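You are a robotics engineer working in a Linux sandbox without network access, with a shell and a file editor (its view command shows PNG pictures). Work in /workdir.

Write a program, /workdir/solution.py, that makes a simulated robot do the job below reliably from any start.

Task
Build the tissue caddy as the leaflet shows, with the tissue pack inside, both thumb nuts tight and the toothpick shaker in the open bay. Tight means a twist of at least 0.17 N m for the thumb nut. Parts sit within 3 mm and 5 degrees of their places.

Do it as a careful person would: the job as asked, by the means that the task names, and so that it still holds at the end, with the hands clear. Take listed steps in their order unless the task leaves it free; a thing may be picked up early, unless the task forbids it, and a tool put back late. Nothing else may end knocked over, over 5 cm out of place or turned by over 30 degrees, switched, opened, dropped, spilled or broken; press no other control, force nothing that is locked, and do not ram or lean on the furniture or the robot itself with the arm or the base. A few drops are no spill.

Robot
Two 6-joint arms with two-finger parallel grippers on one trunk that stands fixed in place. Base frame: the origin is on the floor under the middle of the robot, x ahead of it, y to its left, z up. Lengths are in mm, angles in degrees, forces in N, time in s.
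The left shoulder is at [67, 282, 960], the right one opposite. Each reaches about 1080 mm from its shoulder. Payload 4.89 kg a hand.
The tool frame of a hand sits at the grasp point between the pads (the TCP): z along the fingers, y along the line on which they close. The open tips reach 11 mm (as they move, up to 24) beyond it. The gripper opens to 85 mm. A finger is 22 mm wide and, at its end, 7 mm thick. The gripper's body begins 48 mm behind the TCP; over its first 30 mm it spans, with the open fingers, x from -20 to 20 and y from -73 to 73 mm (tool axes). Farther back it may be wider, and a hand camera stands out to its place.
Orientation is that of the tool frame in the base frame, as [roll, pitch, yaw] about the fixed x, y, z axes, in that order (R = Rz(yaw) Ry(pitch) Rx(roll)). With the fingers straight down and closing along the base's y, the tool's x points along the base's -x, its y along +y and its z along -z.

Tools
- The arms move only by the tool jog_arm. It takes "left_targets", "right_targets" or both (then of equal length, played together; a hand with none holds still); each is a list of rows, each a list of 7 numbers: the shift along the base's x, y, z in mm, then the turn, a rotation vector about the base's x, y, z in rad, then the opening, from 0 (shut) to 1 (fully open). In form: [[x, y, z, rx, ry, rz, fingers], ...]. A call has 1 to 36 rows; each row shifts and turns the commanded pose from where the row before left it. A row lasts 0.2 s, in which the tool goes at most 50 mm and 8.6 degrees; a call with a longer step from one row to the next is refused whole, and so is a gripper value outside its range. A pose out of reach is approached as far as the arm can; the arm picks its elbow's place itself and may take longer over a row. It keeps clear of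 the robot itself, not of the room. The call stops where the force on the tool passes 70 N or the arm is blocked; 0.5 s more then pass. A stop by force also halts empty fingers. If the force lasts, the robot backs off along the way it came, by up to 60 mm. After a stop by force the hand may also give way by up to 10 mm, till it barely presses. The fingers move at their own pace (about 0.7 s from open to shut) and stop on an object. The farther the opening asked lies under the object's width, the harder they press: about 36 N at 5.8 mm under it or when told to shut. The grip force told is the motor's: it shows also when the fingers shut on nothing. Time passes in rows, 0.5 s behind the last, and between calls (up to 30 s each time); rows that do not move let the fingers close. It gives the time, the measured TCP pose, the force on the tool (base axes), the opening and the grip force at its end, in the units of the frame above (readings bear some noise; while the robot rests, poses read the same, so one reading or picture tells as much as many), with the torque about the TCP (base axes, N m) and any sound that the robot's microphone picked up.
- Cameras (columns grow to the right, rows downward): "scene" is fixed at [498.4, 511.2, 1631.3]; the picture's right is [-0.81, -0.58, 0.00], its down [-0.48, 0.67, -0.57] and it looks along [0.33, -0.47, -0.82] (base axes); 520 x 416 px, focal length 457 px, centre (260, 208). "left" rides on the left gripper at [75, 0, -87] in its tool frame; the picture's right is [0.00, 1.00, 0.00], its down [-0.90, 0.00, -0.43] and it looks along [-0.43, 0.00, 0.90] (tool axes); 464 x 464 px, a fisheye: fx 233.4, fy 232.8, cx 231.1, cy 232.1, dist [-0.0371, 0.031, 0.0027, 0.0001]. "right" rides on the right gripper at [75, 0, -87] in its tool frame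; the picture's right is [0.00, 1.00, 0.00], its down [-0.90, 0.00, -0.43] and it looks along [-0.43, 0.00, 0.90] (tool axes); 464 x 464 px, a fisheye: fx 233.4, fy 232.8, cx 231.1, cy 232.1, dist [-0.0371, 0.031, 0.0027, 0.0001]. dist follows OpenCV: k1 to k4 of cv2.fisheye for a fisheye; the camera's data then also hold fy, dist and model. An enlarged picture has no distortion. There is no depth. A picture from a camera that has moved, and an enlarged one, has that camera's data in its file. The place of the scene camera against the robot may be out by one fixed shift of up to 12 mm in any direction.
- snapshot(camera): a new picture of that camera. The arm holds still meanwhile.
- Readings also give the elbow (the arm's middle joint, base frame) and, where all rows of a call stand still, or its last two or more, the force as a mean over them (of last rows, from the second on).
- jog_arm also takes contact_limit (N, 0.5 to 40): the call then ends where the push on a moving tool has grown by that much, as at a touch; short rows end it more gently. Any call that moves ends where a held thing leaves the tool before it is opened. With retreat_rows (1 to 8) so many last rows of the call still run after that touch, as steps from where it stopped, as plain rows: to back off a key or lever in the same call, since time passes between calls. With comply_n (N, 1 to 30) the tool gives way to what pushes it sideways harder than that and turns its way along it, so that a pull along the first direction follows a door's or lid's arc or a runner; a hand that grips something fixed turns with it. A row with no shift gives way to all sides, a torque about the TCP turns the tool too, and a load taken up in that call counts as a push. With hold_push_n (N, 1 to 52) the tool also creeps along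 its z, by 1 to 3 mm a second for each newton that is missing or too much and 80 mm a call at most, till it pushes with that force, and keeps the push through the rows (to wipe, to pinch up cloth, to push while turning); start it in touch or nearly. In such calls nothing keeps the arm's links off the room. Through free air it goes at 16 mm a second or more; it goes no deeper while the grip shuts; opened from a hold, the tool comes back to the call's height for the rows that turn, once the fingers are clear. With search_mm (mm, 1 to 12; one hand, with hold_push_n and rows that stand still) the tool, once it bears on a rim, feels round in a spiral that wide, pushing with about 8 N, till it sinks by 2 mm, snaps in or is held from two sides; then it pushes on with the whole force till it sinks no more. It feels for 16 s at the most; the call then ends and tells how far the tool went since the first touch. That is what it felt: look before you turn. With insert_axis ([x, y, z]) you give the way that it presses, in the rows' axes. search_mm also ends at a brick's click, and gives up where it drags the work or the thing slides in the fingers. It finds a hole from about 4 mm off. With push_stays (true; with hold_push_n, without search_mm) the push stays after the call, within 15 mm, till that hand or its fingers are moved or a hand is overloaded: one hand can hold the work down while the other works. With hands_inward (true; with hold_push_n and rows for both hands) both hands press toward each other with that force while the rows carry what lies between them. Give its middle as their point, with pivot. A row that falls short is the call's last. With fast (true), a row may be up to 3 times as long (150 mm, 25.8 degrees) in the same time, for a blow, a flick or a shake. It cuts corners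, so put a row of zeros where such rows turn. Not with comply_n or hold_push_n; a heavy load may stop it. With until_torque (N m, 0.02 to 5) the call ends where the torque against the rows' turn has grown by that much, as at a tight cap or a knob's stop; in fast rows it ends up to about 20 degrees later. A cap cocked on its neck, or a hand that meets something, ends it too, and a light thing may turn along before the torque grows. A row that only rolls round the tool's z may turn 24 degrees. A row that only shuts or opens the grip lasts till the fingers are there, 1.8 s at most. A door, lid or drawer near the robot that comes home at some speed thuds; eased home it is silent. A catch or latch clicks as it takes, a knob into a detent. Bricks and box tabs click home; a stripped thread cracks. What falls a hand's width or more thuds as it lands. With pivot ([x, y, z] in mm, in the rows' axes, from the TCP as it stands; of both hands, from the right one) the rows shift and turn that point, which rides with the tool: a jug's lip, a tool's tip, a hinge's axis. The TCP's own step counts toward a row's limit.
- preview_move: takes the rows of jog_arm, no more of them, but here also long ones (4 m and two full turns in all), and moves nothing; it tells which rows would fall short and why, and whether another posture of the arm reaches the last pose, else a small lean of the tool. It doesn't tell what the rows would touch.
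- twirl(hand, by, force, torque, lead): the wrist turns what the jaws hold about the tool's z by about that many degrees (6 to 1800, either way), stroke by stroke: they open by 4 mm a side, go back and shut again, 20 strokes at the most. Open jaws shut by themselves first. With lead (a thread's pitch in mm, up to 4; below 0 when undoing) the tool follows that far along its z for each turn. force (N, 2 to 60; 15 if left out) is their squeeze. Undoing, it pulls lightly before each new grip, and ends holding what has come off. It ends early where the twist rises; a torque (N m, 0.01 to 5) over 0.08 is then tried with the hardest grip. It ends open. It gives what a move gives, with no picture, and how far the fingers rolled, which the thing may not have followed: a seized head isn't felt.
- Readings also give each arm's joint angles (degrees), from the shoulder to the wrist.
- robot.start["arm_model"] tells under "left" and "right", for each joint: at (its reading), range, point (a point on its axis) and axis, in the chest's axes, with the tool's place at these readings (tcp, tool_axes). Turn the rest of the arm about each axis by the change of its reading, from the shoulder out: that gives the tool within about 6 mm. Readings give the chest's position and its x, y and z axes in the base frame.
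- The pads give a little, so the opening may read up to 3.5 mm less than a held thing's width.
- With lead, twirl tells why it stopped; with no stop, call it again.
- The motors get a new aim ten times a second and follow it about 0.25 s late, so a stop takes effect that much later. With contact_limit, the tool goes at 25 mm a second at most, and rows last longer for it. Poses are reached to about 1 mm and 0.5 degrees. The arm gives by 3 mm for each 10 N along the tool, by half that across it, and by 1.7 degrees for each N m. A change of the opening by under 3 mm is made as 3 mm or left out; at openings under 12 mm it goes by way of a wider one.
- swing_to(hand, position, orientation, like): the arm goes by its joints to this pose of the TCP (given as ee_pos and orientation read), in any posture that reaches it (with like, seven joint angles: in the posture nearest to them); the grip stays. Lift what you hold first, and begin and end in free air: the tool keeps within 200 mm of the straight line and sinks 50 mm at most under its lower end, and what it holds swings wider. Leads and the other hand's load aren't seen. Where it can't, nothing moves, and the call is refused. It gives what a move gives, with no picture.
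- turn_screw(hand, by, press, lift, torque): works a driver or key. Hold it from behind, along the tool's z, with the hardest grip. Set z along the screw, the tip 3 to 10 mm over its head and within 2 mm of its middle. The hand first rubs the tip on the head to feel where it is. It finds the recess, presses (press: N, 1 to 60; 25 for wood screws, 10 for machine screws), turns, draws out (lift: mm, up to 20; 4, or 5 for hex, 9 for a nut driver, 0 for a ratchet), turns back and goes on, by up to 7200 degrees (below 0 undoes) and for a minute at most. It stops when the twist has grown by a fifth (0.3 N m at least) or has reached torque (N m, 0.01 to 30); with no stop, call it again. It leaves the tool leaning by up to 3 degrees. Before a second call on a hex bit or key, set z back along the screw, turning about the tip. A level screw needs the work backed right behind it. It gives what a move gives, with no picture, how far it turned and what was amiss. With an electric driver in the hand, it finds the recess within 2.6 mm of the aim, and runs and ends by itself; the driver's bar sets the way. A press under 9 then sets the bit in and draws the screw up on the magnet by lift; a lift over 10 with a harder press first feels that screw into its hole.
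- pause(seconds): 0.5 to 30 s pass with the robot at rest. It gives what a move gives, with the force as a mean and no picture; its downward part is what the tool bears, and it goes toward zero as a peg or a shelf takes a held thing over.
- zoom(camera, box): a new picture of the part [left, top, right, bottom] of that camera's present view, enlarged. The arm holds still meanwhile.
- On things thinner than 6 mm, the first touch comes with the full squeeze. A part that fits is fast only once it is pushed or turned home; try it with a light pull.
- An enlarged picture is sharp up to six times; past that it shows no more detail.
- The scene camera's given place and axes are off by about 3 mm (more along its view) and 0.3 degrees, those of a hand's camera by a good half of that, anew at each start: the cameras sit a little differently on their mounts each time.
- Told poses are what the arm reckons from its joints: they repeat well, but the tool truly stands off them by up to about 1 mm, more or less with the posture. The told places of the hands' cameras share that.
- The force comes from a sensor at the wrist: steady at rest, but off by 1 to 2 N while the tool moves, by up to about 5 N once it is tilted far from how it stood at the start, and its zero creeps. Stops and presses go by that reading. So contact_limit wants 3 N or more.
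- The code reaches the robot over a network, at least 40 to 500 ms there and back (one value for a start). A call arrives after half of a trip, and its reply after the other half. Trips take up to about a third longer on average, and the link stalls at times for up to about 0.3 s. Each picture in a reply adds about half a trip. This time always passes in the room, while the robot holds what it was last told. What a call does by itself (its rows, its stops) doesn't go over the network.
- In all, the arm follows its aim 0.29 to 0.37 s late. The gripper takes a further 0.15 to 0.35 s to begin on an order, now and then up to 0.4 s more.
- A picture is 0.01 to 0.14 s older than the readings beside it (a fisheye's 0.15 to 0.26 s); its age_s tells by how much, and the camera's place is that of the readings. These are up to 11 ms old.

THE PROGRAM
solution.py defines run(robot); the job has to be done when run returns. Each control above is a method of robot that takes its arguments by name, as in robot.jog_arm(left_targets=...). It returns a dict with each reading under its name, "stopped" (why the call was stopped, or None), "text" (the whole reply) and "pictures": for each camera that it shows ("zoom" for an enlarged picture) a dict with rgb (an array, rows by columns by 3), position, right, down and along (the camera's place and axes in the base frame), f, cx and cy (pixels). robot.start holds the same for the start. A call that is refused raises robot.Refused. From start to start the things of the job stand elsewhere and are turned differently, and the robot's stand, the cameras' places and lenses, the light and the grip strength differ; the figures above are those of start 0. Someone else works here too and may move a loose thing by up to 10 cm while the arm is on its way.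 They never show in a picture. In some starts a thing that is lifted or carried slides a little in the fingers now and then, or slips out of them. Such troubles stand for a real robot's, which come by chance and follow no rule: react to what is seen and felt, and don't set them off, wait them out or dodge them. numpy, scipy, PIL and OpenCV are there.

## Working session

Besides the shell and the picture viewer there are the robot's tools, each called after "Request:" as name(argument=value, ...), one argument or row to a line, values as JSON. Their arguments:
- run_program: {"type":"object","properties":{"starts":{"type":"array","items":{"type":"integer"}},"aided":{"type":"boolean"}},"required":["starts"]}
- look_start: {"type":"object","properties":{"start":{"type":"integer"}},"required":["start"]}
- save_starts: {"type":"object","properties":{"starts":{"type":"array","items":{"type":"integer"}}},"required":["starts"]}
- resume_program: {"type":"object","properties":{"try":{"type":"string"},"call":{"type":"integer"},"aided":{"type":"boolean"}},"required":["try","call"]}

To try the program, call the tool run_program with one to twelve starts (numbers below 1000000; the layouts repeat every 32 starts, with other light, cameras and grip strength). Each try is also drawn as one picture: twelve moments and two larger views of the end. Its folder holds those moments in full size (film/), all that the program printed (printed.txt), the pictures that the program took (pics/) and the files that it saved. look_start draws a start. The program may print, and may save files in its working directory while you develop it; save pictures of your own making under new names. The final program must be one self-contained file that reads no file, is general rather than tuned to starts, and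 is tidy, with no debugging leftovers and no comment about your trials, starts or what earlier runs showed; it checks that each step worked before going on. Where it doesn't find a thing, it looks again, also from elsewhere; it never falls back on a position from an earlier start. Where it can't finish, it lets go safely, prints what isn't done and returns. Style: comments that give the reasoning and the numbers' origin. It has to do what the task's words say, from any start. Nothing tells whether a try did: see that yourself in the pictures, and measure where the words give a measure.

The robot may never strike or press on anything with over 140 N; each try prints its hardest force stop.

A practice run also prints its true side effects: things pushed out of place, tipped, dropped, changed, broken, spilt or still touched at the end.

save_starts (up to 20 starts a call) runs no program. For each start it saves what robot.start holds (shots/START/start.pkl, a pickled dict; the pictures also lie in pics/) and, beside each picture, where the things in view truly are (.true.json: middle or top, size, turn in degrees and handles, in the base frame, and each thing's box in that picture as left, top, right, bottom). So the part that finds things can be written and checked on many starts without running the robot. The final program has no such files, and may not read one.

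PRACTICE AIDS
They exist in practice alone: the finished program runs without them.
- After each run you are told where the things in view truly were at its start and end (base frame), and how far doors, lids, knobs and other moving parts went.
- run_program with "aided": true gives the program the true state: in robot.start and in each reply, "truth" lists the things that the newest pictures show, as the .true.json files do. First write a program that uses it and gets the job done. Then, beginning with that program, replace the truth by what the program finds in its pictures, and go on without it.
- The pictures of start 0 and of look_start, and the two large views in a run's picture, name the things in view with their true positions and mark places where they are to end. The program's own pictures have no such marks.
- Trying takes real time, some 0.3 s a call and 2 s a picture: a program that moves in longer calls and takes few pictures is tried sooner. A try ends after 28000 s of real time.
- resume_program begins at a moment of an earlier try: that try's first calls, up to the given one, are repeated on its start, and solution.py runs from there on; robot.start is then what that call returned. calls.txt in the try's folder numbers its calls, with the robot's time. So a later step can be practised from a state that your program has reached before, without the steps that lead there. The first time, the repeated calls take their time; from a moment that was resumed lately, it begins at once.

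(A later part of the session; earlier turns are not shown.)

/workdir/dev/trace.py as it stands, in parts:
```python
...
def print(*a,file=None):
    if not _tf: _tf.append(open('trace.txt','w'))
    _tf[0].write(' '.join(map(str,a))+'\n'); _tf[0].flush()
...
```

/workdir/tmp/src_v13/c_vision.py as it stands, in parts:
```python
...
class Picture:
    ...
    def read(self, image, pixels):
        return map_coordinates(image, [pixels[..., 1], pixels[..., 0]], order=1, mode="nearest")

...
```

```bash
cd /workdir; cat src/d_arm.py
```

```text
# --------------------------------------------------------------------------------------------
# An arm with its gripper and camera
# --------------------------------------------------------------------------------------------

class Arm:
    """Moves one hand along straight lines, and knows what it can reach."""

    ROW_SHIFT, ROW_TURN, ROWS = 48.0, 8.4, 36  # just inside what jog_arm takes
    WRIST_RANGE = 168.0  # the last joint ends at 175 degrees

    def __init__(self, link, name):
        self.link, self.name = link, name
        self.side = 1 if name == "left" else -1
        self.opening, self.grasp = self.width, None
        self.mount, self.white = np.eye(4), None
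        self.least_y = -np.inf  # of the forearm's end, once it is known where the wall is
        # The arm's lengths, from its model: the shoulder, elbow and first wrist axes are parallel.
        model = link.state["arm_model"][name]
        points, across = np.array(model["point"]), np.array(model["axis"][1])
        flat = points - np.outer(points @ across, across)
        self.base = points[0] + link.state["chest position"]
        self.offset = (points[6] - points[0]) @ across
        self.span = np.linalg.norm(flat[3] - flat[1]) + np.linalg.norm(flat[4] - flat[3])
        self.wrist = np.linalg.norm(np.cross(flat[6] - flat[4], model["axis"][6]))
        self.hand = (np.array(model["tcp"]) - points[5]) @ np.array(model["tool_axes"])[:, 2]

    @property
    def pose(self):
        pose = shift(*self.link.state[self.name + "_ee_pos"])
        angles = self.link.state[self.name + "_orientation"]
        pose[:3, :3] = Rotation.from_euler("xyz", angles, degrees=True).as_matrix()
        return pose

    @property
    def width(self):
        return self.link.state[self.name + "_gripper_width"]

    @property
    def force(self):
        return np.array(self.link.state[self.name + "_contact_force"])

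    def wrist_place(self, pose):
        """For a tool pose: the first wrist joint from the base, the wrist's link and the arm's bearing."""
        centre = pose[:3, 3] - self.hand * pose[:3, 2] - self.base
        radius = max(math.hypot(*centre[:2]), abs(self.offset) + 1)
        bearing = math.degrees(math.atan2(centre[1], centre[0]) - math.asin(self.offset / radius))
        across = heading(bearing + 90)
        link = unit(np.cross(pose[:3, 2], across))
        return centre - self.wrist * link - self.offset * across, link, bearing

    def posture(self, pose):
        """For a tool pose: the reach to spare, the last joint's angle and the arm's bearing."""
        joint, link, bearing = self.wrist_place(pose)
        roll = math.degrees(math.atan2(link @ pose[:3, 1], -link @ pose[:3, 0]))
        return self.span - np.linalg.norm(joint), roll, bearing

    def reaches(self, pose, spare=8.0):
        reach, roll, _ = self.posture(pose)
        _, y, z = self.base + self.wrist_place(pose)[0]
        # The wrist's housing is 55 mm in radius, and has to pass over things 95 mm high.
        return reach >= spare and abs(roll) <= self.WRIST_RANGE and z > TABLE + 150 and y > self.least_y - 1

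    def upright_reach(self, height):
        """How far from its base's axis the hand gets with the fingers straight down."""
        return 900 + self.posture(hand_pose((self.base[0] + 900, self.base[1], height)))[0]

    def outward(self, point):
        return unit((np.asarray(point) - self.base) * [1, 1, 0])

    def drawn_in(self, pose, spare=8.0):
        """The pose, drawn toward the shoulder and away from the wall as far as it takes to be in reach."""
        for _ in range(8):
            lack = max(0, spare - self.posture(pose)[0])
            beyond = max(0, self.least_y - self.base[1] - self.wrist_place(pose)[0][1])
            if lack + beyond < 0.2:
                break
            pose = shift(*(beyond * Y - lack * self.outward(pose[:3, 3]))) @ pose
        return pose

    def between(self, start, end, speed, turn_speed, eased=True):
        """Poses for the rows of a straight move that turns the way the wrist allows."""
        ends = []
        for pose in (start, end):
            yaw, lean = yaw_and_lean(pose)
            _, roll, bearing = self.posture(pose)
            ends.append(np.r_[pose[:3, 3], bearing - roll + wrap(yaw - bearing + roll), lean])
        change = ends[1] - ends[0]
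        count = max(1, math.ceil(np.linalg.norm(change[:3]) / speed),
                    math.ceil((abs(change[3]) + np.linalg.norm(change[4:])) / turn_speed))
        shares = np.arange(1, count + 1) / count
        if eased and count > 2:  # half-length first and last rows keep a held thing from being jerked
            shares = np.r_[(np.arange(count) + 0.5) / count, 1]
        rows = [ends[0] + change * share for share in shares]
        return [self.drawn_in(hand_pose(row[:3], row[3], row[4:]), 2.0) for row in rows]

    def move(self, *goals, speed=42.0, rest=0, **options):
        """Goes through the goals in straight lines, at speed mm a row; gives why it stopped."""
        poses = [self.pose]
        for k, goal in enumerate(goals):
            poses += poses[-1:] * (k > 0)  # the arm lags, and would cut the corner without a halt
            poses += self.between(poses[-1], goal, speed, self.ROW_TURN * 0.95)
        return self.follow(poses, rest, **options)

    def glide(self, goals, speed=10.0):
        """Goes slowly through goals that lie along one smooth way."""
        poses = [self.pose]
        for goal in goals:
            poses += self.between(poses[-1], goal, speed, speed / 3, eased=False)
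        return self.follow(poses, 1)

    def follow(self, poses, rest, **options):
        rows = []
        for before, after in zip(poses, poses[1:]):
            step = np.r_[after[:3, 3] - before[:3, 3], steps_of(after @ inv(before))[3:]]
            parts = math.ceil(max(np.linalg.norm(step[:3]) / self.ROW_SHIFT,
                                  np.linalg.norm(step[3:]) / self.ROW_TURN, 1))
            rows += [np.r_[step[:3], np.radians(step[3:])] / parts] * parts
        return self.jog(rows + [np.zeros(6)] * rest, **options)

    def jog(self, rows, **options):
        rows = [[*map(float, row), min(1.0, max(0.0, self.opening / 85))] for row in rows]
        for first in range(0, len(rows), self.ROWS):
            reply = self.link.call("jog_arm", **{self.name + "_targets": rows[first:first + self.ROWS]}, **options)
            if reply["stopped"]:
                return reply["stopped"]
        return None

    def settle(self, goal, limits, tip):
        """Brings a point of the tool to where the goal has it, closer than a plain move does.

        The arm takes no step under 1 mm or 0.5 degrees along any of the tool's axes, so a small
        error can't be corrected directly. A short trip out and back leaves a new small error on
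        that axis alone, and such trips are made till all six are within their limits."""
        trips = np.zeros(6)
        for _ in range(16):
            error = steps_of(shift(*-tip) @ inv(goal) @ self.pose @ shift(*tip))
            wrong = np.abs(error) > limits
            if not wrong.any():
                return
            trips += wrong
            out = wrong * np.array([4.0, 4.0, -4.0, 2.5, 2.5, 2.5])
            back = -out - wrong * error / np.maximum(trips, 1) ** 0.7  # averages the scatter out
            axes = self.pose[:3, :3]
            rows = [np.r_[axes @ step[:3], axes @ np.radians(step[3:])] for step in (out, 0 * out, back)]
            self.expect(self.jog(rows + [np.zeros(6)]))

    def expect(self, stopped):
        if stopped:
            raise Trouble(f"the {self.name} arm was stopped: {stopped}")

    def holds(self):
        # The pads give, so the opening may read up to 3.5 mm under the thing's width. The pack bulges.
        return max(self.grasp.width - 4.5, 1.5) < self.width < 1.05 * self.grasp.width + 2

    def solid(self):
        return gripper(self.width), self.pose

    def set_opening(self, opening):
        self.opening = opening
        self.jog([np.zeros(6)] * 2)
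        return self.width

    def photograph(self, points, others=(), margin=8):
        """An enlarged picture from the hand's camera that takes in the points."""
        local = carry(inv(self.pose @ CAMERA_ON_HAND), points)
        lens = self.link.state["lenses"][self.name]
        angles = np.arctan2(np.linalg.norm(local[:, :2], axis=1), local[:, 2])
        pixels = unit(local[:, :2]) * angles[:, None] * lens["f"] + [lens["cx"], lens["cy"]]
        # Beyond 0.8 rad from the axis an undistorted picture is stretched too much to be of use.
        low, high = (np.clip(edge, 45, 419) for edge in (pixels.min(0) - margin, pixels.max(0) + margin))
        half = max(55.0, *(high - low) / 2)  # finer pixels would only show the shapes' own errors
        middle = np.clip((low + high) / 2, 45 + half, 419 - half)
        box = [int(round(value)) for value in (*(middle - half), *(middle + half))]
        data = self.link.call("zoom", camera=self.name, box=box)["pictures"]["zoom"]
        hand = (gripper(self.width, camera=False), self.pose)
        if self.white is None:
            self.white = table_white(data)
        return Picture(data, self.white, self.mount, [hand, *others])


def view_pose(target, azimuth, elevation, span):
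    """The tool pose that puts the camera span mm from a target, on the given side and steepness.

    The target lies 15 degrees off the tool's z, where the fingers don't hide it."""
    eye = target + span * (math.cos(math.radians(elevation)) * heading(azimuth)
                           + math.sin(math.radians(elevation)) * Z)
    pose = hand_pose((0, 0, 0), azimuth + 180, heading(azimuth + 90) * (75 - elevation))
    return shift(*(eye - carry(pose, CAMERA_ON_HAND[:3, 3]))) @ pose


class Link:
    """The robot, with its latest readings."""

    def __init__(self, robot):
        self.robot, self.state = robot, dict(robot.start)
        self.state["lenses"] = robot.start["pictures"]

    def call(self, name, **arguments):
        try:
            reply = getattr(self.robot, name)(**arguments)
        except self.robot.Refused as refusal:
            raise Trouble(f"{name} was refused: {refusal}") from refusal
        self.state.update(reply)
        return reply
```

```bash
cd /workdir; ls runs | cut -d_ -f1 | uniq -c | tr '\n' ';'; echo; for f in runs/*/trace.txt; do if ! grep -q INJECTED $f; then n=$(grep -c "trying again: the .* arm was stopped: the held\|trying again: .*lost what" $f); [ $n -gt 0 ] && echo "$(dirname $f | cut -d/ -f2) $n $(grep -B30 "trying again: the .* arm was stopped: the held\|trying again: .*lost what" $f | grep '   grasp' | tail -$n | awk '{print $2,$3}' | tr '\n' ',')"; fi; done | tail -70; ls runs/*/trace.txt | wc -l
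```

```text
      1 002;      1 004;      1 005;      1 006;      1 007;      1 008;      1 009;      1 010;      1 011;      1 012;      1 013;      6 014;      3 015;      1 016;      1 017;      1 018;      1 019;     12 020;      4 021;      8 022;      6 023;      6 024;     12 025;      4 026;      1 027;      4 028;     12 029;      5 030;     12 031;     12 032;     12 033;      8 034;     12 035;      8 036;     10 037;      1 038;      1 039;      1 040;      1 041;      1 042;      1 043;      1 044;     10 045;     10 046;      3 047;     10 048;     12 049;      4 050;      1 051;      1 052;     12 053;     12 054;      2 055;      1 056;      8 057;      8 058;     12 059;
025_start72 1 
032_start164 1 lid 46.0,
211
```

```bash
cd /workdir; cat src/g_build.py
```

```text
# --------------------------------------------------------------------------------------------
# The leaflet's steps
# --------------------------------------------------------------------------------------------

# Where a part that misses its way in is tried next: one clearance along the tool's x and y.
NEAR_MISSES = ((1.3, 0), (0, 0.8), (0, -0.8), (-1.3, 0))
NUT_RUN = 5.0  # a nut that the thread has just taken stands this high over the lid


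class Builder(Handler):
    """Puts the caddy together."""

    def pick(self, thing, seats, leans=LEANS):
        """Lifts a thing in a grasp that suits one of the seats, unless a hand holds it already."""
        def goals():
            return [[self.frame.pose @ shift(z=thing.short_of) @ seat] for seat in seats]

        def choose(ignored=None, start=None):
            return self.choose_grasp(thing, usual_grasps(thing, leans), goals(), thing.release, ignored, start)

        for attempt in range(4):
            if thing.carrier in self.arms:
                return thing.carrier
            if thing in self.panels and thing.fallen:
                held = self.hand_over(thing, goals())
            else:
                self.stand_up(thing)
                held = self.grip(thing, choose)
            if held:
                arm, (goal,) = held
                thing.seat = min(seats, key=lambda seat: np.abs(self.frame.pose @ seat - goal)[:3, :3].sum())
                self.lift(arm)
                continue
            # The frame is too far off, something stands in the hand's way, or the thing needs a handier place.
            # A panel stands safest in its rack, so for a panel the frame is tried first.
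            if thing.carrier is self.rack and not attempt or not any(
                    arm.reaches(shift(z=70) @ goal @ grasp.pose)
                    for arm in self.arms for (goal,) in goals() for grasp in usual_grasps(thing, leans)):
                self.bring_frame()
                continue
            for other in self.small_things(thing):
                if choice := choose(other):
                    _, grasp, (goal,) = choice
                    hands = [(gripper(thing.opening), pose @ grasp.pose) for pose in (thing.pose, goal)]
                    self.set_aside(other, keep_clear=hands)
                    break
            else:
                self.set_aside(thing, suits=lambda pose: choose(start=pose))
        raise Trouble(f"no grasp of the {thing.name} suits its place")

    def watch(self, arm, thing):
        """A pose from which the other hand's camera sees a held thing and the frame from the side."""
        watcher, target, options = self.other(arm), thing.pose[:3, 3], []
        for azimuth in watcher.side * np.arange(47.5, 174, 12.5):  # on its own side, away from the other arm
            # From farther off it sees less sharply, but keeps clear of a hand that leans its way.
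            for elevation, span in ((32, 320), (45, 320), (56, 320), (32, 400), (45, 400), (32, 480)):
                pose = view_pose(target - Z * 15, azimuth, elevation, span)
                if watcher.reaches(pose) and clearance(gripper(85), pose, [arm.solid()] + self.solids(), 50) > 40:
                    # The holder's camera looks along the thing, so this one should look across.
                    askew = abs(abs(wrap(2 * (azimuth - yaw_and_lean(arm.pose)[0]))) / 2 - 70)
                    cost = 100 * self.hidden_share(thing, pose, arm.solid()) + askew + elevation / 3 + span
                    # A view that has led to a miss would lead to it again.
                    cost += 40 * sum(distance(pose, used) < 100 for used in thing.watched_from)
                    options.append((cost + distance(watcher.pose, pose) / 30, pose))
        if not options:
            raise Trouble(f"the {thing.name} can't be watched")
        thing.watched_from += (min(options, key=lambda option: option[0])[1],)
        return thing.watched_from[-1]

    def measure(self, arm, thing):
        """Fits a held thing and the frame under it to a picture from each hand.

        Seen together in one picture, their relative pose is free of the arms' own errors."""
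        near = carry(self.frame.pose, self.frame.shape.skin)
        near = np.r_[thing.points(), near[np.linalg.norm(near[:, :2] - thing.middle[:2], axis=1) < 125]]
        side = self.view(self.other(arm), self.watch(arm, thing), near)
        pictures, others = [self.photograph(arm, near), side], self.solids(thing, self.frame)
        self.park(self.other(arm))
        pads, slid = arm.pose @ shift(z=14), [shift(z=-slide) @ thing.pose for slide in np.linspace(0, SLIDE, 4)]
        part = best_fit(thing.shape, slid, thing.play, pictures, self.solids(thing), (14, 6, 3), pads)
        frame = Fit(self.frame.shape, self.frame.pose, (10, 10, 0.7, 0.1, 0.1, 5))
        apart = (1.5, 1.5, 1.5, 0.1, 0.1, 0.1)  # the two arms disagree by about this much
        fit_outlines([frame, part], pictures, others, (16, 8, 4, 2), shaky=[side], shake=apart)
        if frame.share < 0.5 or part.share < 0.4:
            raise Trouble(f"the {thing.name} can't be made out over the frame")
        self.frame.seen_at(frame.pose)
        thing.put_at(self.frame.pose @ inv(frame.pose) @ part.pose, arm)

    def over_seat(self, thing, height, offset=(0, 0)):
        """The hand's pose that holds a thing so high over its seat."""
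        return self.frame.pose @ thing.seat @ shift(z=height) @ inv(thing.local) @ shift(*offset)

    def feel_in(self, arm, thing, height):
        """Lines a thing up at a height over its seat and lowers it; gives how far it stops short."""
        way, offset, lacks = height - thing.short_of, (0, 0), []
        for _ in range(len(NEAR_MISSES) + 1):
            arm.expect(arm.move(self.over_seat(thing, height, offset), speed=15, rest=2))
            arm.settle(self.over_seat(thing, height, offset), thing.limits, thing.local[:3, 3])
            # It meets the studs' tips after 8 mm and the posts' tops after 25. A touch there has to
            # be gentle, or it would swing in the pads.
            lack = way - self.lower(arm, 32, pace=1.2)
            if way - lack > 30.5:
                lack -= self.lower(arm, lack + (0 if thing.short_of else 7))
            lacks.append(lack)
            if lack < 14 or 2 < abs(lack - lacks[0]) < 12:  # it is in, or has shifted in the pads
                break
            offset, thing.misses = NEAR_MISSES[thing.misses % len(NEAR_MISSES)], thing.misses + 1
        return lack

    def put_in(self, arm, thing):
        """Measures a held thing over its seat, lowers it and lets go once it is down."""
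        height = STUD_TIP + 8 - thing.seat[2, 3]
        hover = self.over_seat(thing, height + SLIDE - 4)  # it clears the studs however far it has slid
        if thing is self.lid:  # right over the frame, it would hide the frame from the camera
            across = unit((thing.middle - arm.pose[:3, 3]) @ arm.pose[:3, 1] * hover[:3, 1])
            hover = shift(*(70 * across)) @ hover
        self.park(self.other(arm))
        self.travel(arm, arm.drawn_in(hover), rest=2)
        self.measure(arm, thing)
        if not arm.reaches(self.over_seat(thing, height), 1):
            self.put_away(arm, thing)
            raise Trouble(f"the seat of the {thing.name} is out of reach")
        if abs(self.feel_in(arm, thing, height)) > 5:
            raise Trouble(f"the {thing.name} doesn't go home")
        # Had somebody moved the frame meanwhile, the thing would now stand beside its seat.
        before = self.frame.pose
        if thing is not self.lid and not (self.look_at(self.frame, arm, None, ON_LEVEL, (8, 4, 2))
                                          and distance(before, self.frame.pose) < 4):
            raise Trouble("the frame has moved")
        self.frame.put_at(before)
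        self.release(arm, thing, thing.release, self.frame)
        thing.put_at(self.frame.pose @ thing.seat, self.frame)
        if thing.short_of:
            self.press_home(arm, thing)
        arm.expect(arm.move(arm.drawn_in(shift(z=70) @ arm.pose), rest=2))
        if not self.look_at(thing, arm, thing.top, ON_LEVEL, (8, 4, 2)):
            raise Trouble(f"the {thing.name} isn't seen in its place")

    def press_home(self, arm, panel):
        """Presses on a panel with the shut fingertips; where they come to rest tells its height."""
        arm.set_opening(0)
        above = over_table(gripper(0), arm.pose) - FLOOR - PANEL_HEIGHT
        above -= self.lower(arm, above + 7, limit=6)
        arm.expect(arm.move(shift(z=20) @ arm.pose, speed=15))
        arm.set_opening(panel.opening)
        if abs(above) > 4:
            raise Trouble(f"the {panel.name} isn't down")

    def sits(self, thing, seats):
        """Whether a thing was last seen in one of its seats."""
        if thing.carrier in self.arms:
            return False
        for seat in seats:
            error = inv(self.frame.pose @ seat) @ thing.pose
            off = carry(error, thing.shape.middle) - thing.shape.middle
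            turned = angle_between(error[:3, 2], Z) if thing.round else np.linalg.norm(steps_of(error)[3:])
            if np.linalg.norm(off[:2]) < thing.slack and abs(off[2]) < thing.slack and turned < 5:
                thing.put_at(self.frame.pose @ seat, self.frame)
                return True
        return False

    def fit(self, thing, seats):
        if not self.sits(thing, seats):
            self.put_in(self.pick(thing, seats), thing)
        if not self.sits(thing, seats):
            raise Trouble(f"the {thing.name} doesn't sit in its place")
        if thing is self.lid:  # from now on it is seen as a part of the frame
            self.frame.shape, self.lid.local, self.lid.carrier = CLOSED_FRAME, None, None

    def start_nut(self, arm, nut):
        """Sets a nut on its stud and turns it till the thread has taken it."""
        # A right-hand thread wants a clockwise turn, so the wrist begins near its other end.
        hover = self.over_seat(nut, 28)
        yaw = yaw_and_lean(hover)[0] + arm.posture(hover)[1] + 140
        self.park(self.other(arm))
        seat = self.frame.pose @ nut.seat
        guesses = [shift(i, j) @ seat for i in (-4, 0, 4) for j in (-4, 0, 4)]
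        for back in (3, 8):  # right over the stud, the nut would hide the most of it from the camera
            self.travel(arm, hand_pose(hover[:3, 3], yaw) @ shift(x=-back), rest=2)
            pictures = [self.photograph(arm, carry(seat, STUD.corners), 20)]
            stud = best_fit(STUD, guesses, (5, 5, 0.1, 0.01, 0.01, 0.01), pictures, [(NUT, nut.pose)], (14, 6, 2))
            if stud.share >= 0.5 and stud.count >= 12:
                break
        else:
            raise Trouble("the stud can't be made out")
        self.frame.put_at(shift(*(stud.pose - seat)[:2, 3]) @ self.frame.pose)
        goal = hand_pose((stud.pose + arm.pose - nut.pose)[:3, 3] + Z * 20, yaw)
        arm.expect(arm.move(goal, rest=2))
        arm.settle(goal, nut.limits, nut.local[:3, 3])
        free, held = arm.force[2], nut.local
        self.lower(arm, 17, limit=3, pace=2)
        # From here on it must not be lifted unless it proves loose: the caddy would come along.
        nut.put_at(self.frame.pose @ shift(z=NUT_RUN) @ nut.seat, self.frame)
        arm.expect(arm.jog([np.radians([0, 0, 0, 0, 0, -8])] * 34, hold_push_n=3))
        # On the thread, a short pull meets the weight of the caddy's corner, which is 4 N.
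        arm.expect(arm.jog([np.r_[0, 0, 1.2, 0, 0, 0]] * 4 + [np.zeros(6)] * 4))
        if free - arm.force[2] < 1.8:
            nut.carrier, nut.local = arm, held
            raise Trouble("the thread doesn't take the thumb nut")
        arm.expect(arm.jog([np.r_[0, 0, -3.6, 0, 0, 0], np.zeros(6)]))
        self.release(arm, nut, nut.opening, self.frame)

    def tighten(self, nut):
        """Runs a nut down its thread, 1 mm a turn, and twists it well past the task's 0.17 N m."""
        seat = self.frame.pose @ nut.seat
        arm = min(self.arms, key=lambda arm: (arm.posture(hand_pose(nut.middle))[0] < 8, distance(arm.pose, seat)))
        self.park(self.other(arm))
        arm.opening, yaw = nut.opening, arm.posture(hand_pose(nut.middle))[2]
        self.travel(arm, hand_pose(nut.middle + Z * 45, yaw), rest=2)
        left = np.clip(nut.pose[2, 3] - seat[2, 3], 0, NUT_RUN)
        if not (self.look_at(nut, arm, None, ON_LEVEL) and self.near_seat(nut)):
            raise Trouble("the thumb nut isn't seen on its stud")
        axis, twist = nut.pose[:2, 3], 0.23
        for calls in range(1, 8):
            # The pads cover the nut's whole rim, and stay 3 mm clear of the lid as it comes down.
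            arm.set_opening(nut.release)
            arm.expect(arm.move(hand_pose((*axis, seat[2, 3] + max(left + 2.5, 3.5) + tip_reach(nut.width)), yaw),
                                speed=8, rest=1))
            reply = self.link.call("twirl", hand=arm.name, by=1500, lead=1.0, torque=twist)
            arm.opening, why, yaw = arm.width, reply["stopped"] or "", yaw_and_lean(arm.pose)[0]
            left = max(0, left - reply["fingers rolled"] / 360)
            nut.put_at(shift(z=left) @ seat, self.frame)
            slipped_at = re.search(r"about ([\d.]+) N m", why)
            if "torque asked for" in why or slipped_at and float(slipped_at[1]) >= min(twist, 0.21):
                return self.release(arm, nut, nut.release, self.frame)
            if "nothing" in why:
                raise Trouble("the thumb nut came off its stud")
            # Three calls cover the thread's length. A weak grip slips on the tight nut, perhaps
            # unnoticed, so from then on the nut only has to stand just over the task's twist.
            if slipped_at or calls >= 3:
                twist = 0.18
        raise Trouble("the thumb nut doesn't get tight")

    def fit_nut(self, nut, stud):
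        seats = any_way(shift(*stud, LID_TOP))
        if nut.carrier in self.arms or not self.near_seat(nut):
            self.start_nut(self.pick(nut, seats, leans=(0,)), nut)
        self.tighten(nut)

    def get_clear(self, arm):
        """Lets go of all but a thing that is safely held, and raises the hand."""
        for thing in self.carried(arm):
            if thing is self.frame or not arm.holds():
                thing.put_at(thing.pose)
        if not self.carried(arm) and arm.opening < arm.width - 1:
            arm.set_opening(arm.width + 9)
        if arm.pose[2, 3] < TABLE + 190:
            arm.expect(arm.move(arm.drawn_in(shift(z=TABLE + 190 - arm.pose[2, 3]) @ arm.pose), speed=12))

    def empty_hand(self, arm):
        for thing in self.carried(arm):
            self.put_away(arm, thing)

    def recover(self, start_afresh):
        """After a mishap: gets the hands clear, and looks for whatever may be out of place."""
        for arm in self.arms:
            self.get_clear(arm)
        for thing in self.things():
            if thing.local is not None and thing.carrier not in self.arms and thing in {self.frame, *self.doubted}:
                self.find_again(thing)
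        for arm in self.arms:
            if start_afresh or any(thing.seat is None for thing in self.carried(arm)):
                self.empty_hand(arm)

    def persist(self, step, *arguments):
        """Does a step, and tries again after any mishap."""
        self.doubted.clear()
        for attempt in range(7):
            try:
                if attempt:
                    self.recover(start_afresh=attempt % 3 == 0)
                return step(*arguments)
            except (Trouble, ValueError, cv2.error) as trouble:  # the last two come from pictures of nothing
                reason = trouble
        raise Trouble(reason)

    def steps(self):
        """The job as (what it gets done, function, arguments), in the leaflet's order."""
        yield "finding the parts", self.survey
        yield "checking the cameras", self.calibrate
        yield "finding the panels", self.read_rack
        yield "bringing the frame within reach", self.bring_frame
        yield "measuring the frame", self.calibrate  # again, in the postures that the work will take
        for kind in ("cross", "pack", "long", "short"):
            if kind == "pack":
                yield "the tissue pack", self.fit, self.pack, either_way(PACK_SEAT)
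            for panel, seat in zip([p for p in self.panels if p.name.startswith(kind)], PANEL_SEATS.get(kind, ())):
                yield f"the {kind} panels", self.fit, panel, either_way(seat)
        yield "the lid", self.fit, self.lid, either_way(LID_SEAT)
        for nut, stud in zip(self.nuts, STUDS):
            yield "the thumb nuts", self.fit_nut, nut, stud
        yield "the shaker", self.fit, self.shaker, any_way(SHAKER_SEAT)

    def finish(self):
        """Leaves the hands empty and clear, whether the job is done or not."""
        for arm in self.arms:
            for step in (self.get_clear, self.empty_hand, self.park):
                try:
                    step(arm)
                except Trouble as trouble:
                    print(f"Not done: clearing the {arm.name} hand, because {trouble}.")
```

View /workdir/runs/054_start339/film.png

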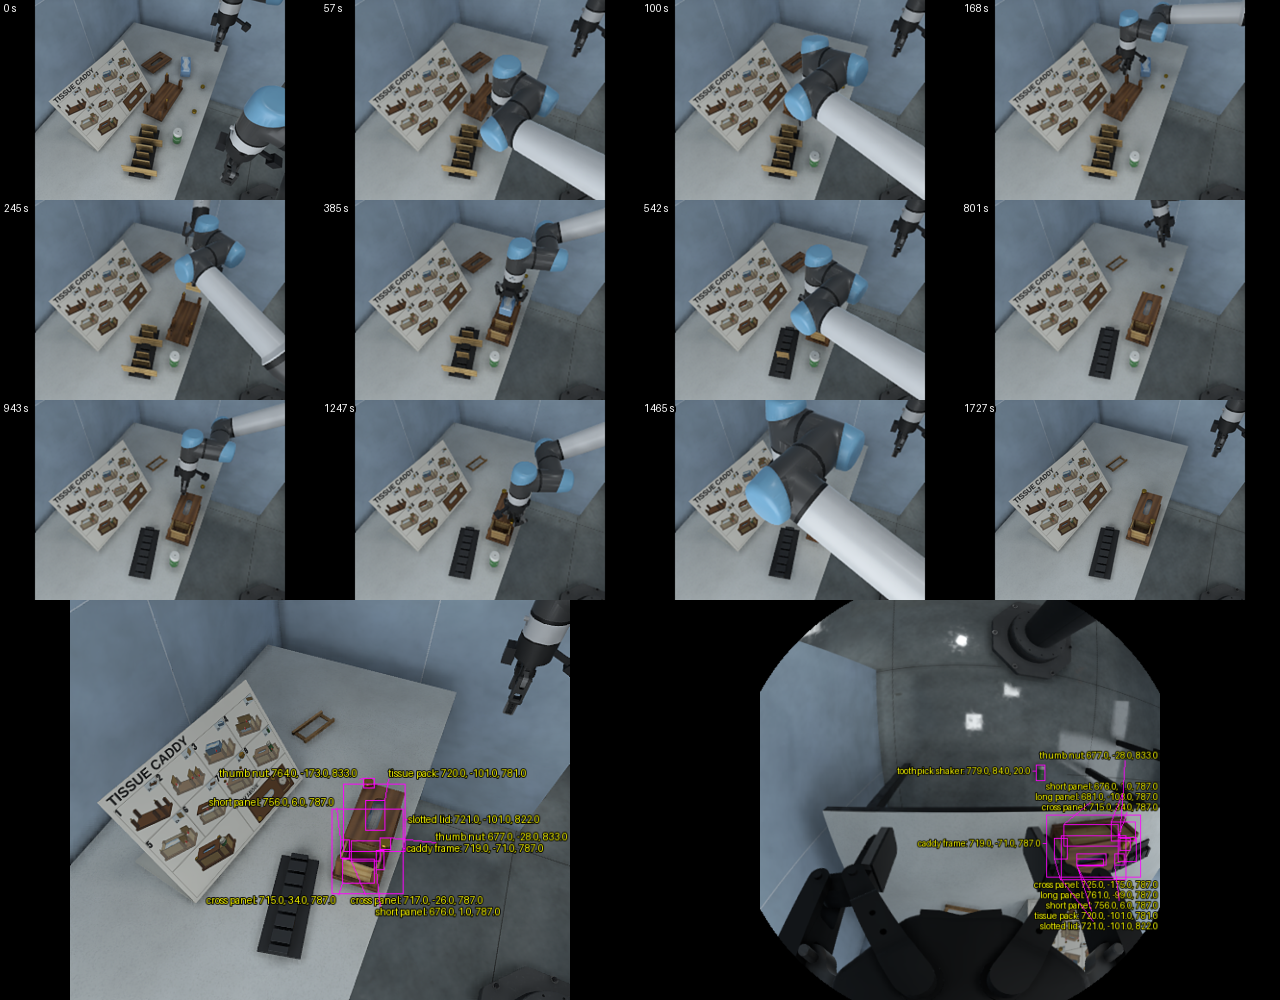

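```bash
cd /workdir; cat runs/*/trace.txt | grep "trying again" | sed 's/(\|[0-9.]\+//g; s/left\|right/H/' | cut -c1-110 | sort | uniq -c | sort -rn | head -24; cat dev/z_drop2.py; cat dev/z_drop3.py; cat src/b_parts.py
```

```text
     81 trying again: the H arm was stopped: the held thing left the tool
     66 trying again: the shaker is lost
     45 trying again: there is no way to move the thumb nut
     37 trying again: the H arm was stopped: stopped in row  left hand): the held thing left the tool; the commanded p
     33 trying again: the cross panel doesn't go home
     29 trying again: the tissue pack isn't where it was
     29 trying again: the thumb nut isn't where it was
     28 trying again: the H arm was stopped: stopped in row  right hand): the held thing left the tool; the commanded 
     18 trying again: the tissue pack can't be gripped
     13 trying again: the thread doesn't take the thumb nut
     13 trying again: the lid doesn't go home
     11 trying again: there is no way to move the lid
      9 trying again: the shaker doesn't go home
      9 trying again: the lid isn't where it was
      9 trying again: no grasp of the thumb nut suits its place
      8 trying again: the long panel is lost
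      7 trying again: there is no way to move the cross panel
      7 trying again: the thumb nut can't be gripped
      7 trying again: the short panel doesn't go home
      7 trying again: the lid is lost
      5 trying again: there is no way to move the shaker
      5 trying again: the tissue pack isn't seen in its place
      5 trying again: the stud can't be made out
      4 trying again: the short panel isn't seen in its place
def run(robot):
    b = Builder(robot)
    rng=np.random.default_rng(int(robot.start['left_ee_pos'][0]*10)+1)
    b.tighten=lambda nut: None
    pa=b.pick
    def pick(thing,seats,*a,**k):
        arm=pa(thing,seats,*a,**k)
        if LEFT.get(thing): LEFT[thing]-=1; DROPS[thing.name]=[rng.uniform(.15,1)]
        return arm
    b.pick=pick
    LEFT={b.lid:2,b.nuts[0]:2,b.nuts[1]:2,b.shaker:1}
    for name, step, *arguments in b.steps():
        try:
            b.persist(step, *arguments)
        except Trouble as trouble:
            print(f"Not done: {name}, because {trouble}."); DROPS.clear()
            if 'nut' not in name: break
            for arm in b.arms: b.get_clear(arm); b.empty_hand(arm)
    b.finish()
def run(robot):
    b = Builder(robot)
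    rng=np.random.default_rng(int(robot.start['left_ee_pos'][0]*10)+1)
    b.tighten=lambda nut: None
    pa=b.pick
    def pick(thing,seats,*a,**k):
        arm=pa(thing,seats,*a,**k)
        if LEFT.get(thing): LEFT[thing]-=1; DROPS[thing.name]=[rng.uniform(.68,1)]
        return arm
    b.pick=pick
    LEFT={b.lid:2,b.nuts[0]:1,b.nuts[1]:1,b.shaker:2}
    for name, step, *arguments in b.steps():
        try:
            b.persist(step, *arguments)
        except Trouble as trouble:
            print(f"Not done: {name}, because {trouble}."); DROPS.clear()
            if 'nut' not in name: break
            for arm in b.arms: b.get_clear(arm); b.empty_hand(arm)
    b.finish()
# --------------------------------------------------------------------------------------------
# The kit and the gripper, as measured in close pictures and by touch. Each shape has its origin
# in the middle of its underside and x along its length.
# --------------------------------------------------------------------------------------------

TABLE = 740.0
FLOOR, RIM, STUD_TIP = 16.0, 78.0, 95.0  # the frame's base, posts and studs end at these heights
POST_XS, POST_Y = (-105.0, 45.0, 105.0), 40.0
STUDS = ((-105.0, -40.0), (45.0, 40.0))
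PANEL_HEIGHT, PANEL_LENGTHS = 61.5, {"cross": 71.0, "long": 141.0, "short": 51.0}
PANEL_SEATS = {"cross": [place(x, 0, FLOOR, 90) for x in POST_XS],
               "long": [place(-30, y, FLOOR) for y in (-POST_Y, POST_Y)],
               "short": [place(75, y, FLOOR) for y in (-POST_Y, POST_Y)]}
PACK_SEAT, LID_SEAT, SHAKER_SEAT = shift(-30, 0, FLOOR), shift(-30, 0, RIM), shift(75, 0, FLOOR)
RACK_FLOOR, RACK_PITCH = 8.0, 32.0
LID_THICKNESS, LID_REST = 8.0, 12.0
LID_TOP = RIM + LID_THICKNESS
PACK_HEIGHT, NUT_HEIGHT, SHAKER_HEIGHT = 50.0, 15.0, 86.0

FRAME = Shape(
    [block((-119, 119), (-54, 54), (2, FLOOR), "walnut", 1.5)]  # it stands on low feet
    + [block((x - 8, x + 8), (y - 8, y + 8), (FLOOR - 1, RIM), "walnut", 0.6)
       for x in POST_XS for y in (-POST_Y, POST_Y)]
    + [lathe([(3, RIM), (3, STUD_TIP - 2), (2.2, STUD_TIP)], None, at, 8) for at in STUDS])
PANELS = {kind: Shape([block((-length / 2, length / 2), (-2.5, 2.5), (0, PANEL_HEIGHT), "pine", 0.6)], 2.5)
          for kind, length in PANEL_LENGTHS.items()}
RACK_SLOTS = [shift(0, RACK_PITCH * k, RACK_FLOOR) for k in range(-3, 4)]
RACK = Shape([block((-45, 45), (-112, 112), (0, RACK_FLOOR), "rack"), block((-20, 20), (-112, 112), (0, 26), "rack")])
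# Whichever panel stands in a slot, it takes up at least as much room as a short one does.
FULL_RACK = Shape(RACK.pieces + [Piece(carry(slot, PANELS["short"].corners), "rack") for slot in RACK_SLOTS])
LID = Shape([block((-83, 83), (14, 50), (0, LID_THICKNESS), "walnut"),
             block((-83, 83), (-50, -14), (0, LID_THICKNESS), "walnut"),
             block((-83, -46), (-50, 50), (0, LID_THICKNESS), "walnut"),
             block((46, 83), (-50, 50), (0, LID_THICKNESS), "walnut")])
CLOSED_FRAME = Shape(FRAME.pieces + [Piece(carry(LID_SEAT, piece.corners), "walnut") for piece in LID.pieces])
PACK = Shape([block((-61, 61), (-28, 28), (0, PACK_HEIGHT), "blue", 4.0)])
# A nut is a disc on a boss. Its side mirrors its surroundings; only the top is sure to be plain brass.
DISC_PROFILE, BOSS_PROFILE = [(10.4, 3.9), (11.3, 4.8), (11.3, 13)], [(5.8, 0), (6.5, 0.7), (6.5, 4.5)]
TOP_PROFILE = [(11.5, 13), (11.5, 14), (10.3, NUT_HEIGHT)]
NUT = Shape([lathe(TOP_PROFILE, "brass", sides=40), lathe(DISC_PROFILE, sides=16), lathe(BOSS_PROFILE, sides=12)])
NUT_BODY = Shape([lathe(DISC_PROFILE[:2] + TOP_PROFILE[1:], "dull brass"),
                  lathe(BOSS_PROFILE, "dull brass", sides=16)])
# Between the pads the top's chamfer mirrors them, and the flat face is all that shows.
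NUT_FACE = Shape([lathe([(10.3, 14.5), (10.3, NUT_HEIGHT)], "brass", sides=40), lathe([(9, 5), (9, 14)], sides=12)])
CAP_PROFILE = [(20, 68), (20, 83), (17, SHAKER_HEIGHT)]
SHAKER = Shape([lathe([(16, 0), (19, 3), (19, 68)], "green"), lathe(CAP_PROFILE)], 3.0)
SHAKER_CAP = Shape([lathe(CAP_PROFILE, "white")], 3.0)  # all that shows of it in the dark bay
LID_STAND = Shape([block((-65, 65), (side * 21, side * 29), (0, LID_REST)) for side in (-1, 1)]
                  + [block((side * 48, side * 62), (-29, 29), (0, LID_REST - 2)) for side in (-1, 1)])
STUD = Shape([lathe([(3, 0), (3, 7), (2.2, 9)], "brass", sides=16)], 1.5)  # the part above the lid
# An A3 sheet that leans back by 26 degrees, from the middle of its foot, with the room behind it.
LEAFLET = Shape([Piece([(x, y, z) for y in (-215, 215) for x, z in ((-8, 0), (122, 270), (200, 0))])])

SLIDE = 22.0  # a thing gripped 25 mm deep can slide down the pads this far and still be held
CAMERA_ON_HAND = shift(75, 0, -87) @ turn(Y * -25.5) @ turn(Z * 90)  # right, down, along


def tip_reach(width):
    """How far the fingertips lie beyond the TCP: 11 mm open and 24 mm shut, on an arc between."""
    return 24.2 - 13.2 * (max(width - 8, 0) / 77) ** 2


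def gripper(width, camera=True):
    """The hand in its tool frame, a little oversize."""
    return gripper_shape(round(width), camera)


@functools.cache
def gripper_shape(width, camera):
    tip, half = tip_reach(width), width / 2
    pieces = [block((-51, 51), (-51, 51), (-300, -75)), block((-22, 22), (-40, 40), (-75, -48))]
    for side in (-1, 1):  # a pad, and the links behind it
        pieces.append(block((-11, 11), (side * half, side * (half + 7.5)), (tip - 38, tip)))
        pieces.append(Piece([(sx * x, side * y, z) for sx in (-1, 1) for x, y, z in (
            (9, half + 7, tip - 16), (9, half + 13, tip - 20), (14, half + 20, tip - 42),
            (20, half + 3, tip - 44), (14, half + 33, tip - 58), (14, 70, -78), (20, 5, -78))]))
    return Shape(pieces + [block((38, 100), (-24, 24), (-135, -78))] * camera)
```

```bash
cd /workdir; sed -n 1,110p src/e_bench.py
```

```text
# --------------------------------------------------------------------------------------------
# The things on the table, and keeping track of them
# --------------------------------------------------------------------------------------------

ONE_WAY, HALF_TURN, FULL_TURN = range(1), range(0, 180, 6), range(0, 360, 6)


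def over_table(shape, pose):
    return pose[2, 3] + shape.span(pose[2, :3])[0] - TABLE


def on_table(pose):
    return place(*pose[:2, 3], TABLE, yaw_of(pose))


def rolled(shape, pose, angle, height=0.0):
    """The pose, turned about the shape's length, with its lowest point so high over the table."""
    pose = pose @ shift(*shape.middle) @ turn(X * angle) @ shift(*-shape.middle)
    return shift(z=height - over_table(shape, pose)) @ pose


def laid(shape, pose, up, spot):
    """The pose, turned till the shape's direction up is upright and moved to a spot on the table."""
    pose = aligning(pose[:3, :3] @ up, Z) @ pose
    return shift(*(spot[:2] - carry(pose, shape.middle)[:2]), -over_table(shape, pose)) @ pose


@dataclasses.dataclass(eq=False)
class Thing:
    """A thing, how it is handled, and where it is: free, or on a carrier (a hand or a thing)."""

    name: str
    shape: Shape
    yaws: range = ONE_WAY  # the turns that a search tries; just one for a round thing
    levels: tuple = (0,)  # how high over the table its underside may rest
    falls: tuple = ()  # the turn vectors that lay it down, in the ways that it can lie
    grips: list = ()  # where the fingertips may end, each with the hand's yaw
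    width: float = 0.0  # between the pads
    opening: float = 0.0  # of the jaws that come for it
    release: float = 0.0  # the opening that lets it go in the caddy, where room is short
    play: tuple = (10, 1, 10, 0.02, 10, 0.02)  # in the pads it can slide and swing, but only in their plane
    limits: tuple = (1, 1, 2, 1, 1, 1)  # how exactly it is lined up: a third of its clearance or so
    short_of: float = 0.0  # how far above its seat it is let go
    slack: float = 3.0  # how far from its seat it may seem to be: more if its outline is vague
    top: Shape = None  # what shows of it in its seat, where that isn't its shape
    body: Shape = None  # what shows of it when it may have fallen, likewise
    carrier: object = None
    local: np.ndarray = None  # its pose on the carrier; None till it is found
    origin: np.ndarray = None  # where it was last picked up
    failed: tuple = ()  # the grasps that haven't taken hold of it since then
    seat: np.ndarray = None  # where on the frame it is bound for
    watched_from: tuple = ()  # the hand poses from which it was measured over that seat
    misses: int = 0  # how often it has been tried beside that measure

    @property
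    def pose(self):
        return self.local if self.carrier is None else self.carrier.pose @ self.local

    @property
    def middle(self):
        return carry(self.pose, self.shape.middle)

    @property
    def round(self):
        return self.yaws == ONE_WAY

    @property
    def flat(self):
        return bool(np.ptp(self.shape.corners, axis=0).min() < 10)

    @property
    def up(self):
        """Which of its own directions points up, in the rest that is nearest to its pose."""
        up = self.pose[2, :3]
        if self.round and abs(up[2]) < 0.9:
            return up
        axis = np.abs(up).argmax() if self.falls else 2
        return np.eye(3)[axis] * np.sign(up[axis])

    @property
    def fallen(self):
        return self.up[2] < 1

    def points(self):
        return carry(self.pose, self.shape.corners)

    def rests(self, level, fallen=True):
        """Its poses at rest over x = y = 0, each with the turns about the vertical to try."""
        ways = [(np.zeros(3), self.yaws)]
        ways += [(fall, ONE_WAY if self.round and 180 in fall else FULL_TURN) for fall in self.falls if fallen]
        return [(shift(z=level) @ laid(self.shape, turn(fall), turn(fall)[2, :3], np.zeros(2)), yaws)
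                for fall, yaws in ways]

    def lookalikes(self):
        """The poses at rest that distant pictures can't tell from its present one."""
        shape, poses = self.body or self.shape, []
        height = over_table(shape, self.pose)
        if not self.round:  # the pack's section is nearly square
            return [rolled(shape, self.pose, angle, height) for angle in range(0, 360, 90)]
        coloured = (shape.edges[:, 0].min(0) + shape.edges[:, 0].max(0)) / 2  # this much has been found
        for rest, yaws in self.rests(min(self.levels, key=lambda level: abs(level - height))):
            for yaw in range(0, 360, 360 if yaws == ONE_WAY else 45):
                pose = turn(Z * (math.degrees(math.atan2(*self.pose[1::-1, 2])) + yaw)) @ rest
                poses.append(shift(*(carry(self.pose, coloured) - carry(pose, coloured))[:2]) @ pose)
        return poses

    def put_at(self, pose, carrier=None):
        self.carrier, self.local = carrier, pose if carrier is None else inv(carrier.pose) @ pose

    def seen_at(self, pose):
```

```bash
cd /workdir; cat > tmp/falls.py <<'E'
import glob,re,pickle,collections
tally=collections.Counter()
for f in sorted(glob.glob('runs/*/trace.txt')):
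    L=open(f).read().split('\n'); thing=None
    for i,l in enumerate(L):
        m=re.match(r'\s+grasp (.*?)\s+(?:[\d.]+\s+)?(left|right) \[',l)
        if m: thing=m[1].strip()
        nat='trying again' in l and 'stopped in row' in l and 'held thing left' in l
        inj=l.startswith('INJECTED drop of')
        if nat: tally[thing]+=1
        if (nat and thing and ('nut' in thing or 'shaker' in thing)):
            after=[x for x in L[i+1:i+400] if x.startswith('   found') or 'trying again' in x or 'Not done' in x or 'stand_up' in x][:3]
            print(f.split('/')[1],thing,'|',' ; '.join(a.strip()[:70] for a in after))
print(tally)
E
python3 tmp/falls.py; sed -n '/def find_again/,/^    def [a-z_]*(/p' src/e_bench.py; sed -n '/def solids/,/def photograph/p' src/e_bench.py;  sed -n '/def room_for_hand/,/^    def [a-z_]*(/p' src/f_handling.py; sed -n '/^def clearance/,/^$/p' src/a_geometry.py
```

```text
021_start33 thumb nut | trying again: the left arm was stopped: stopped in row 10 (left hand): ; found (746.72,185.47,740.00) yaw -34.15 tilt 0.00 ; found (637.18,211.35,826.18) yaw 84.94 tilt 3.58
021_start33 thumb nut | found (746.72,185.47,740.00) yaw -34.15 tilt 0.00 ; found (637.18,211.35,826.18) yaw 84.94 tilt 3.58 ; trying again: the stud can't be made out
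021_start33 thumb nut | trying again: the frame is lost ; Not done: the thumb nuts and all that follows it in the leaflet, becau
022_start34 thumb nut | found (746.01,13.08,740.00) yaw -9.70 tilt 0.00 ; found (720.36,-311.94,740.00) yaw -11.02 tilt 0.00 ; trying again: the right arm was stopped: stopped in row 14 (right hand
022_start34 thumb nut | found (745.76,12.67,740.00) yaw -9.70 tilt 0.00 ; found (728.97,-155.21,740.00) yaw 10.88 tilt 0.00 ; trying again: the thread doesn't take the thumb nut
022_start36 thumb nut | found (722.90,-16.53,740.00) yaw -84.50 tilt 0.00 ; found (868.69,-49.56,740.00) yaw -4.45 tilt 0.00
022_start43 thumb nut | found (772.91,-16.04,740.00) yaw -112.41 tilt 0.00 ; found (901.87,-170.24,740.00) yaw 8.06 tilt 0.00 ; trying again: the thread doesn't take the thumb nut
022_start43 thumb nut | found (772.87,-15.94,740.00) yaw -112.43 tilt 0.00 ; found (762.28,-190.89,740.00) yaw 7.45 tilt 0.00 ; trying again: the thread doesn't take the thumb nut
023_start3 shaker | found (860.31,-47.61,738.50) yaw -89.92 tilt 0.00 ; found (770.35,128.53,758.94) yaw 178.07 tilt 88.98 ; trying again: the shaker isn't where it was
025_start67 thumb nut | found (775.43,5.21,738.50) yaw -106.86 tilt 0.00 ; found (621.06,-68.79,755.00) yaw 143.78 tilt 180.00 ; [344 833s] stand_up thumb nut
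025_start69 thumb nut | found (701.67,-44.48,738.50) yaw 113.42 tilt 0.00 ; found (649.13,-214.90,740.00) yaw 76.46 tilt 0.00 ; [311 662s] stand_up thumb nut
025_start72 shaker | found (978.18,-119.23,738.50) yaw -97.39 tilt 0.00 ; found (740.11,-169.20,758.95) yaw -98.60 tilt 89.05 ; found (729.62,-377.42,758.95) yaw 110.93 tilt 89.02
029_start77 thumb nut | found (725.97,-17.23,740.00) yaw 175.30 tilt 0.00 ; found (668.22,-286.29,740.00) yaw -176.54 tilt 0.00 ; [338 739s] stand_up thumb nut
029_start78 thumb nut | found (777.74,-9.72,740.00) yaw -107.15 tilt 0.00 ; found (724.26,139.96,740.00) yaw -32.28 tilt 0.00 ; [372 880s] stand_up thumb nut
030_start110 thumb nut | found (862.23,-20.02,740.00) yaw -112.33 tilt 0.00 ; found (681.95,15.62,740.00) yaw 141.08 tilt 0.00 ; [441 886s] stand_up thumb nut
030_start98 shaker | found (744.30,19.82,740.00) yaw -5.81 tilt 0.00 ; found (677.81,270.15,758.95) yaw 2.35 tilt 89.01 ; [546 1430s] stand_up shaker
031_start128 thumb nut | found (768.24,63.43,740.00) yaw -66.64 tilt 0.00 ; found (930.51,-2.04,755.00) yaw -149.53 tilt 180.00 ; [375 1023s] stand_up thumb nut
031_start135 thumb nut | found (772.48,-20.00,740.00) yaw 87.15 tilt 0.00 ; found (666.56,-48.90,740.00) yaw -83.75 tilt 0.00 ; [335 760s] stand_up thumb nut
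032_start164 shaker | found (723.33,-21.01,740.00) yaw -83.55 tilt 0.00 ; trying again: the shaker is lost ; found (723.36,-21.02,740.00) yaw -83.53 tilt 0.00
034_start226 thumb nut | found (738.53,6.56,740.00) yaw 2.26 tilt 0.00 ; found (760.07,-105.63,740.00) yaw 142.98 tilt 0.00 ; [447 1086s] stand_up thumb nut
037_start260 thumb nut | found (727.18,-17.24,740.00) yaw -83.72 tilt 0.00 ; found (886.84,-75.19,755.00) yaw -148.96 tilt 180.00 ; [363 877s] stand_up thumb nut
037_start264 thumb nut | found (721.66,-91.53,740.00) yaw -96.02 tilt 0.00 ; found (863.36,76.12,740.00) yaw -107.02 tilt 0.00 ; [359 1076s] stand_up thumb nut
037_start273 thumb nut | found (747.78,4.36,740.00) yaw 11.13 tilt 0.00 ; found (1022.12,-245.20,740.00) yaw 7.30 tilt 0.00 ; [374 937s] stand_up thumb nut
037_start273 thumb nut | found (747.70,4.22,740.00) yaw 11.14 tilt 0.00 ; found (901.87,-158.76,740.00) yaw 138.86 tilt 0.00 ; [400 1019s] stand_up thumb nut
052_start314 shaker | found (780.70,44.29,740.00) yaw -87.82 tilt 0.00 ; found (648.28,185.45,740.00) yaw -22.18 tilt 0.00 ; [135 1876s] stand_up shaker
053_start322 thumb nut | found (740.52,14.64,740.00) yaw -5.20 tilt 0.00 ; found (610.30,-193.61,755.00) yaw 124.58 tilt 180.00 ; [361 964s] stand_up thumb nut
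053_start328 thumb nut | found (709.30,-79.28,740.00) yaw -90.20 tilt 0.00 ; found (856.54,102.54,740.00) yaw -87.59 tilt 0.00 ; [359 939s] stand_up thumb nut
057_start5 thumb nut | found (699.74,-41.31,740.00) yaw 113.80 tilt 0.00 ; found (758.50,-333.15,750.74) yaw -102.40 tilt 84.00 ; [464 1062s] stand_up thumb nut
058_start17 thumb nut | found (732.15,53.25,740.00) yaw -4.13 tilt 0.00 ; found (882.53,-252.93,750.74) yaw -37.33 tilt 84.02 ; [732 2126s] stand_up thumb nut
058_start5 thumb nut | found (699.70,-43.09,740.00) yaw 113.31 tilt 0.00 ; found (651.24,-216.57,750.74) yaw -74.50 tilt 83.99 ; [331 695s] stand_up thumb nut
Counter({'thumb nut': 25, 'cross panel': 12, 'lid': 8, 'short panel': 7, 'shaker': 5, 'long panel': 5, 'tissue pack': 3})
    def find_again(self, thing):
        """Looks for a thing that may have been moved or have fallen: nearby, then everywhere."""
        reach = 110 + thing.shape.size / 2  # somebody may move a thing by up to 100 mm
        plain = not (thing.round or thing is self.pack)
        for attempt in range(5):
            pictures = self.overview(attempt - 1) if attempt else self.look_around(thing.middle, reach)
            for find in (self.search,) if attempt else (self.recognise, self.search):
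                if find(thing, pictures) and (plain or self.near_seat(thing) or self.examine(thing)):
                    return
        raise Trouble(f"the {thing.name} is lost")

    def near_seat(self, thing):
    def solids(self, *skipped):
        return [(thing.shape, thing.pose) for thing in self.things()
                if thing.local is not None and thing not in skipped]

    def carried(self, carrier):
        return [thing for thing in self.things() if thing.carrier is carrier]

    def other(self, arm):
        return self.arms[arm is self.arms[0]]

    def nearer_arm(self, point):
        return max(self.arms, key=lambda arm: arm.side * point[1])

    def viewer(self, point):
        """The empty hand that is best placed to look at a point, with the other out of its way."""
        arm = self.nearer_arm(point)
        arm = self.other(arm) if self.carried(arm) else arm
        self.park(self.other(arm))
        return arm

    def photograph(self, arm, points, margin=8):
    def room_for_hand(self, pose, opening, *skipped):
        """The hand's gap to the things; below 0 also where it comes within 1.5 mm of the table."""
        hand = gripper(opening)
        if over_table(hand, pose) < 1.5 or over_table(hand, pose @ shift(z=-15)) < 10:
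            return -1.0
        return clearance(hand, pose, self.solids(*skipped))

    def choose_grasp(self, thing, grasps, goals, release=None, ignored=None, start=None, arms=None):
def clearance(shape, pose, others, enough=30.0):
    """The least gap between a shape and the others, given as (shape, pose); enough at the most."""
    points, least = carry(pose, shape.skin), enough
    low, high = points.min(0) - enough, points.max(0) + enough
    for other, at in others:
        theirs = carry(at, other.skin)
        if (theirs.max(0) > low).all() and (theirs.min(0) < high).all():
            least = min(least, other.gap(at, points).min(), shape.gap(pose, theirs).min())
    return least
```

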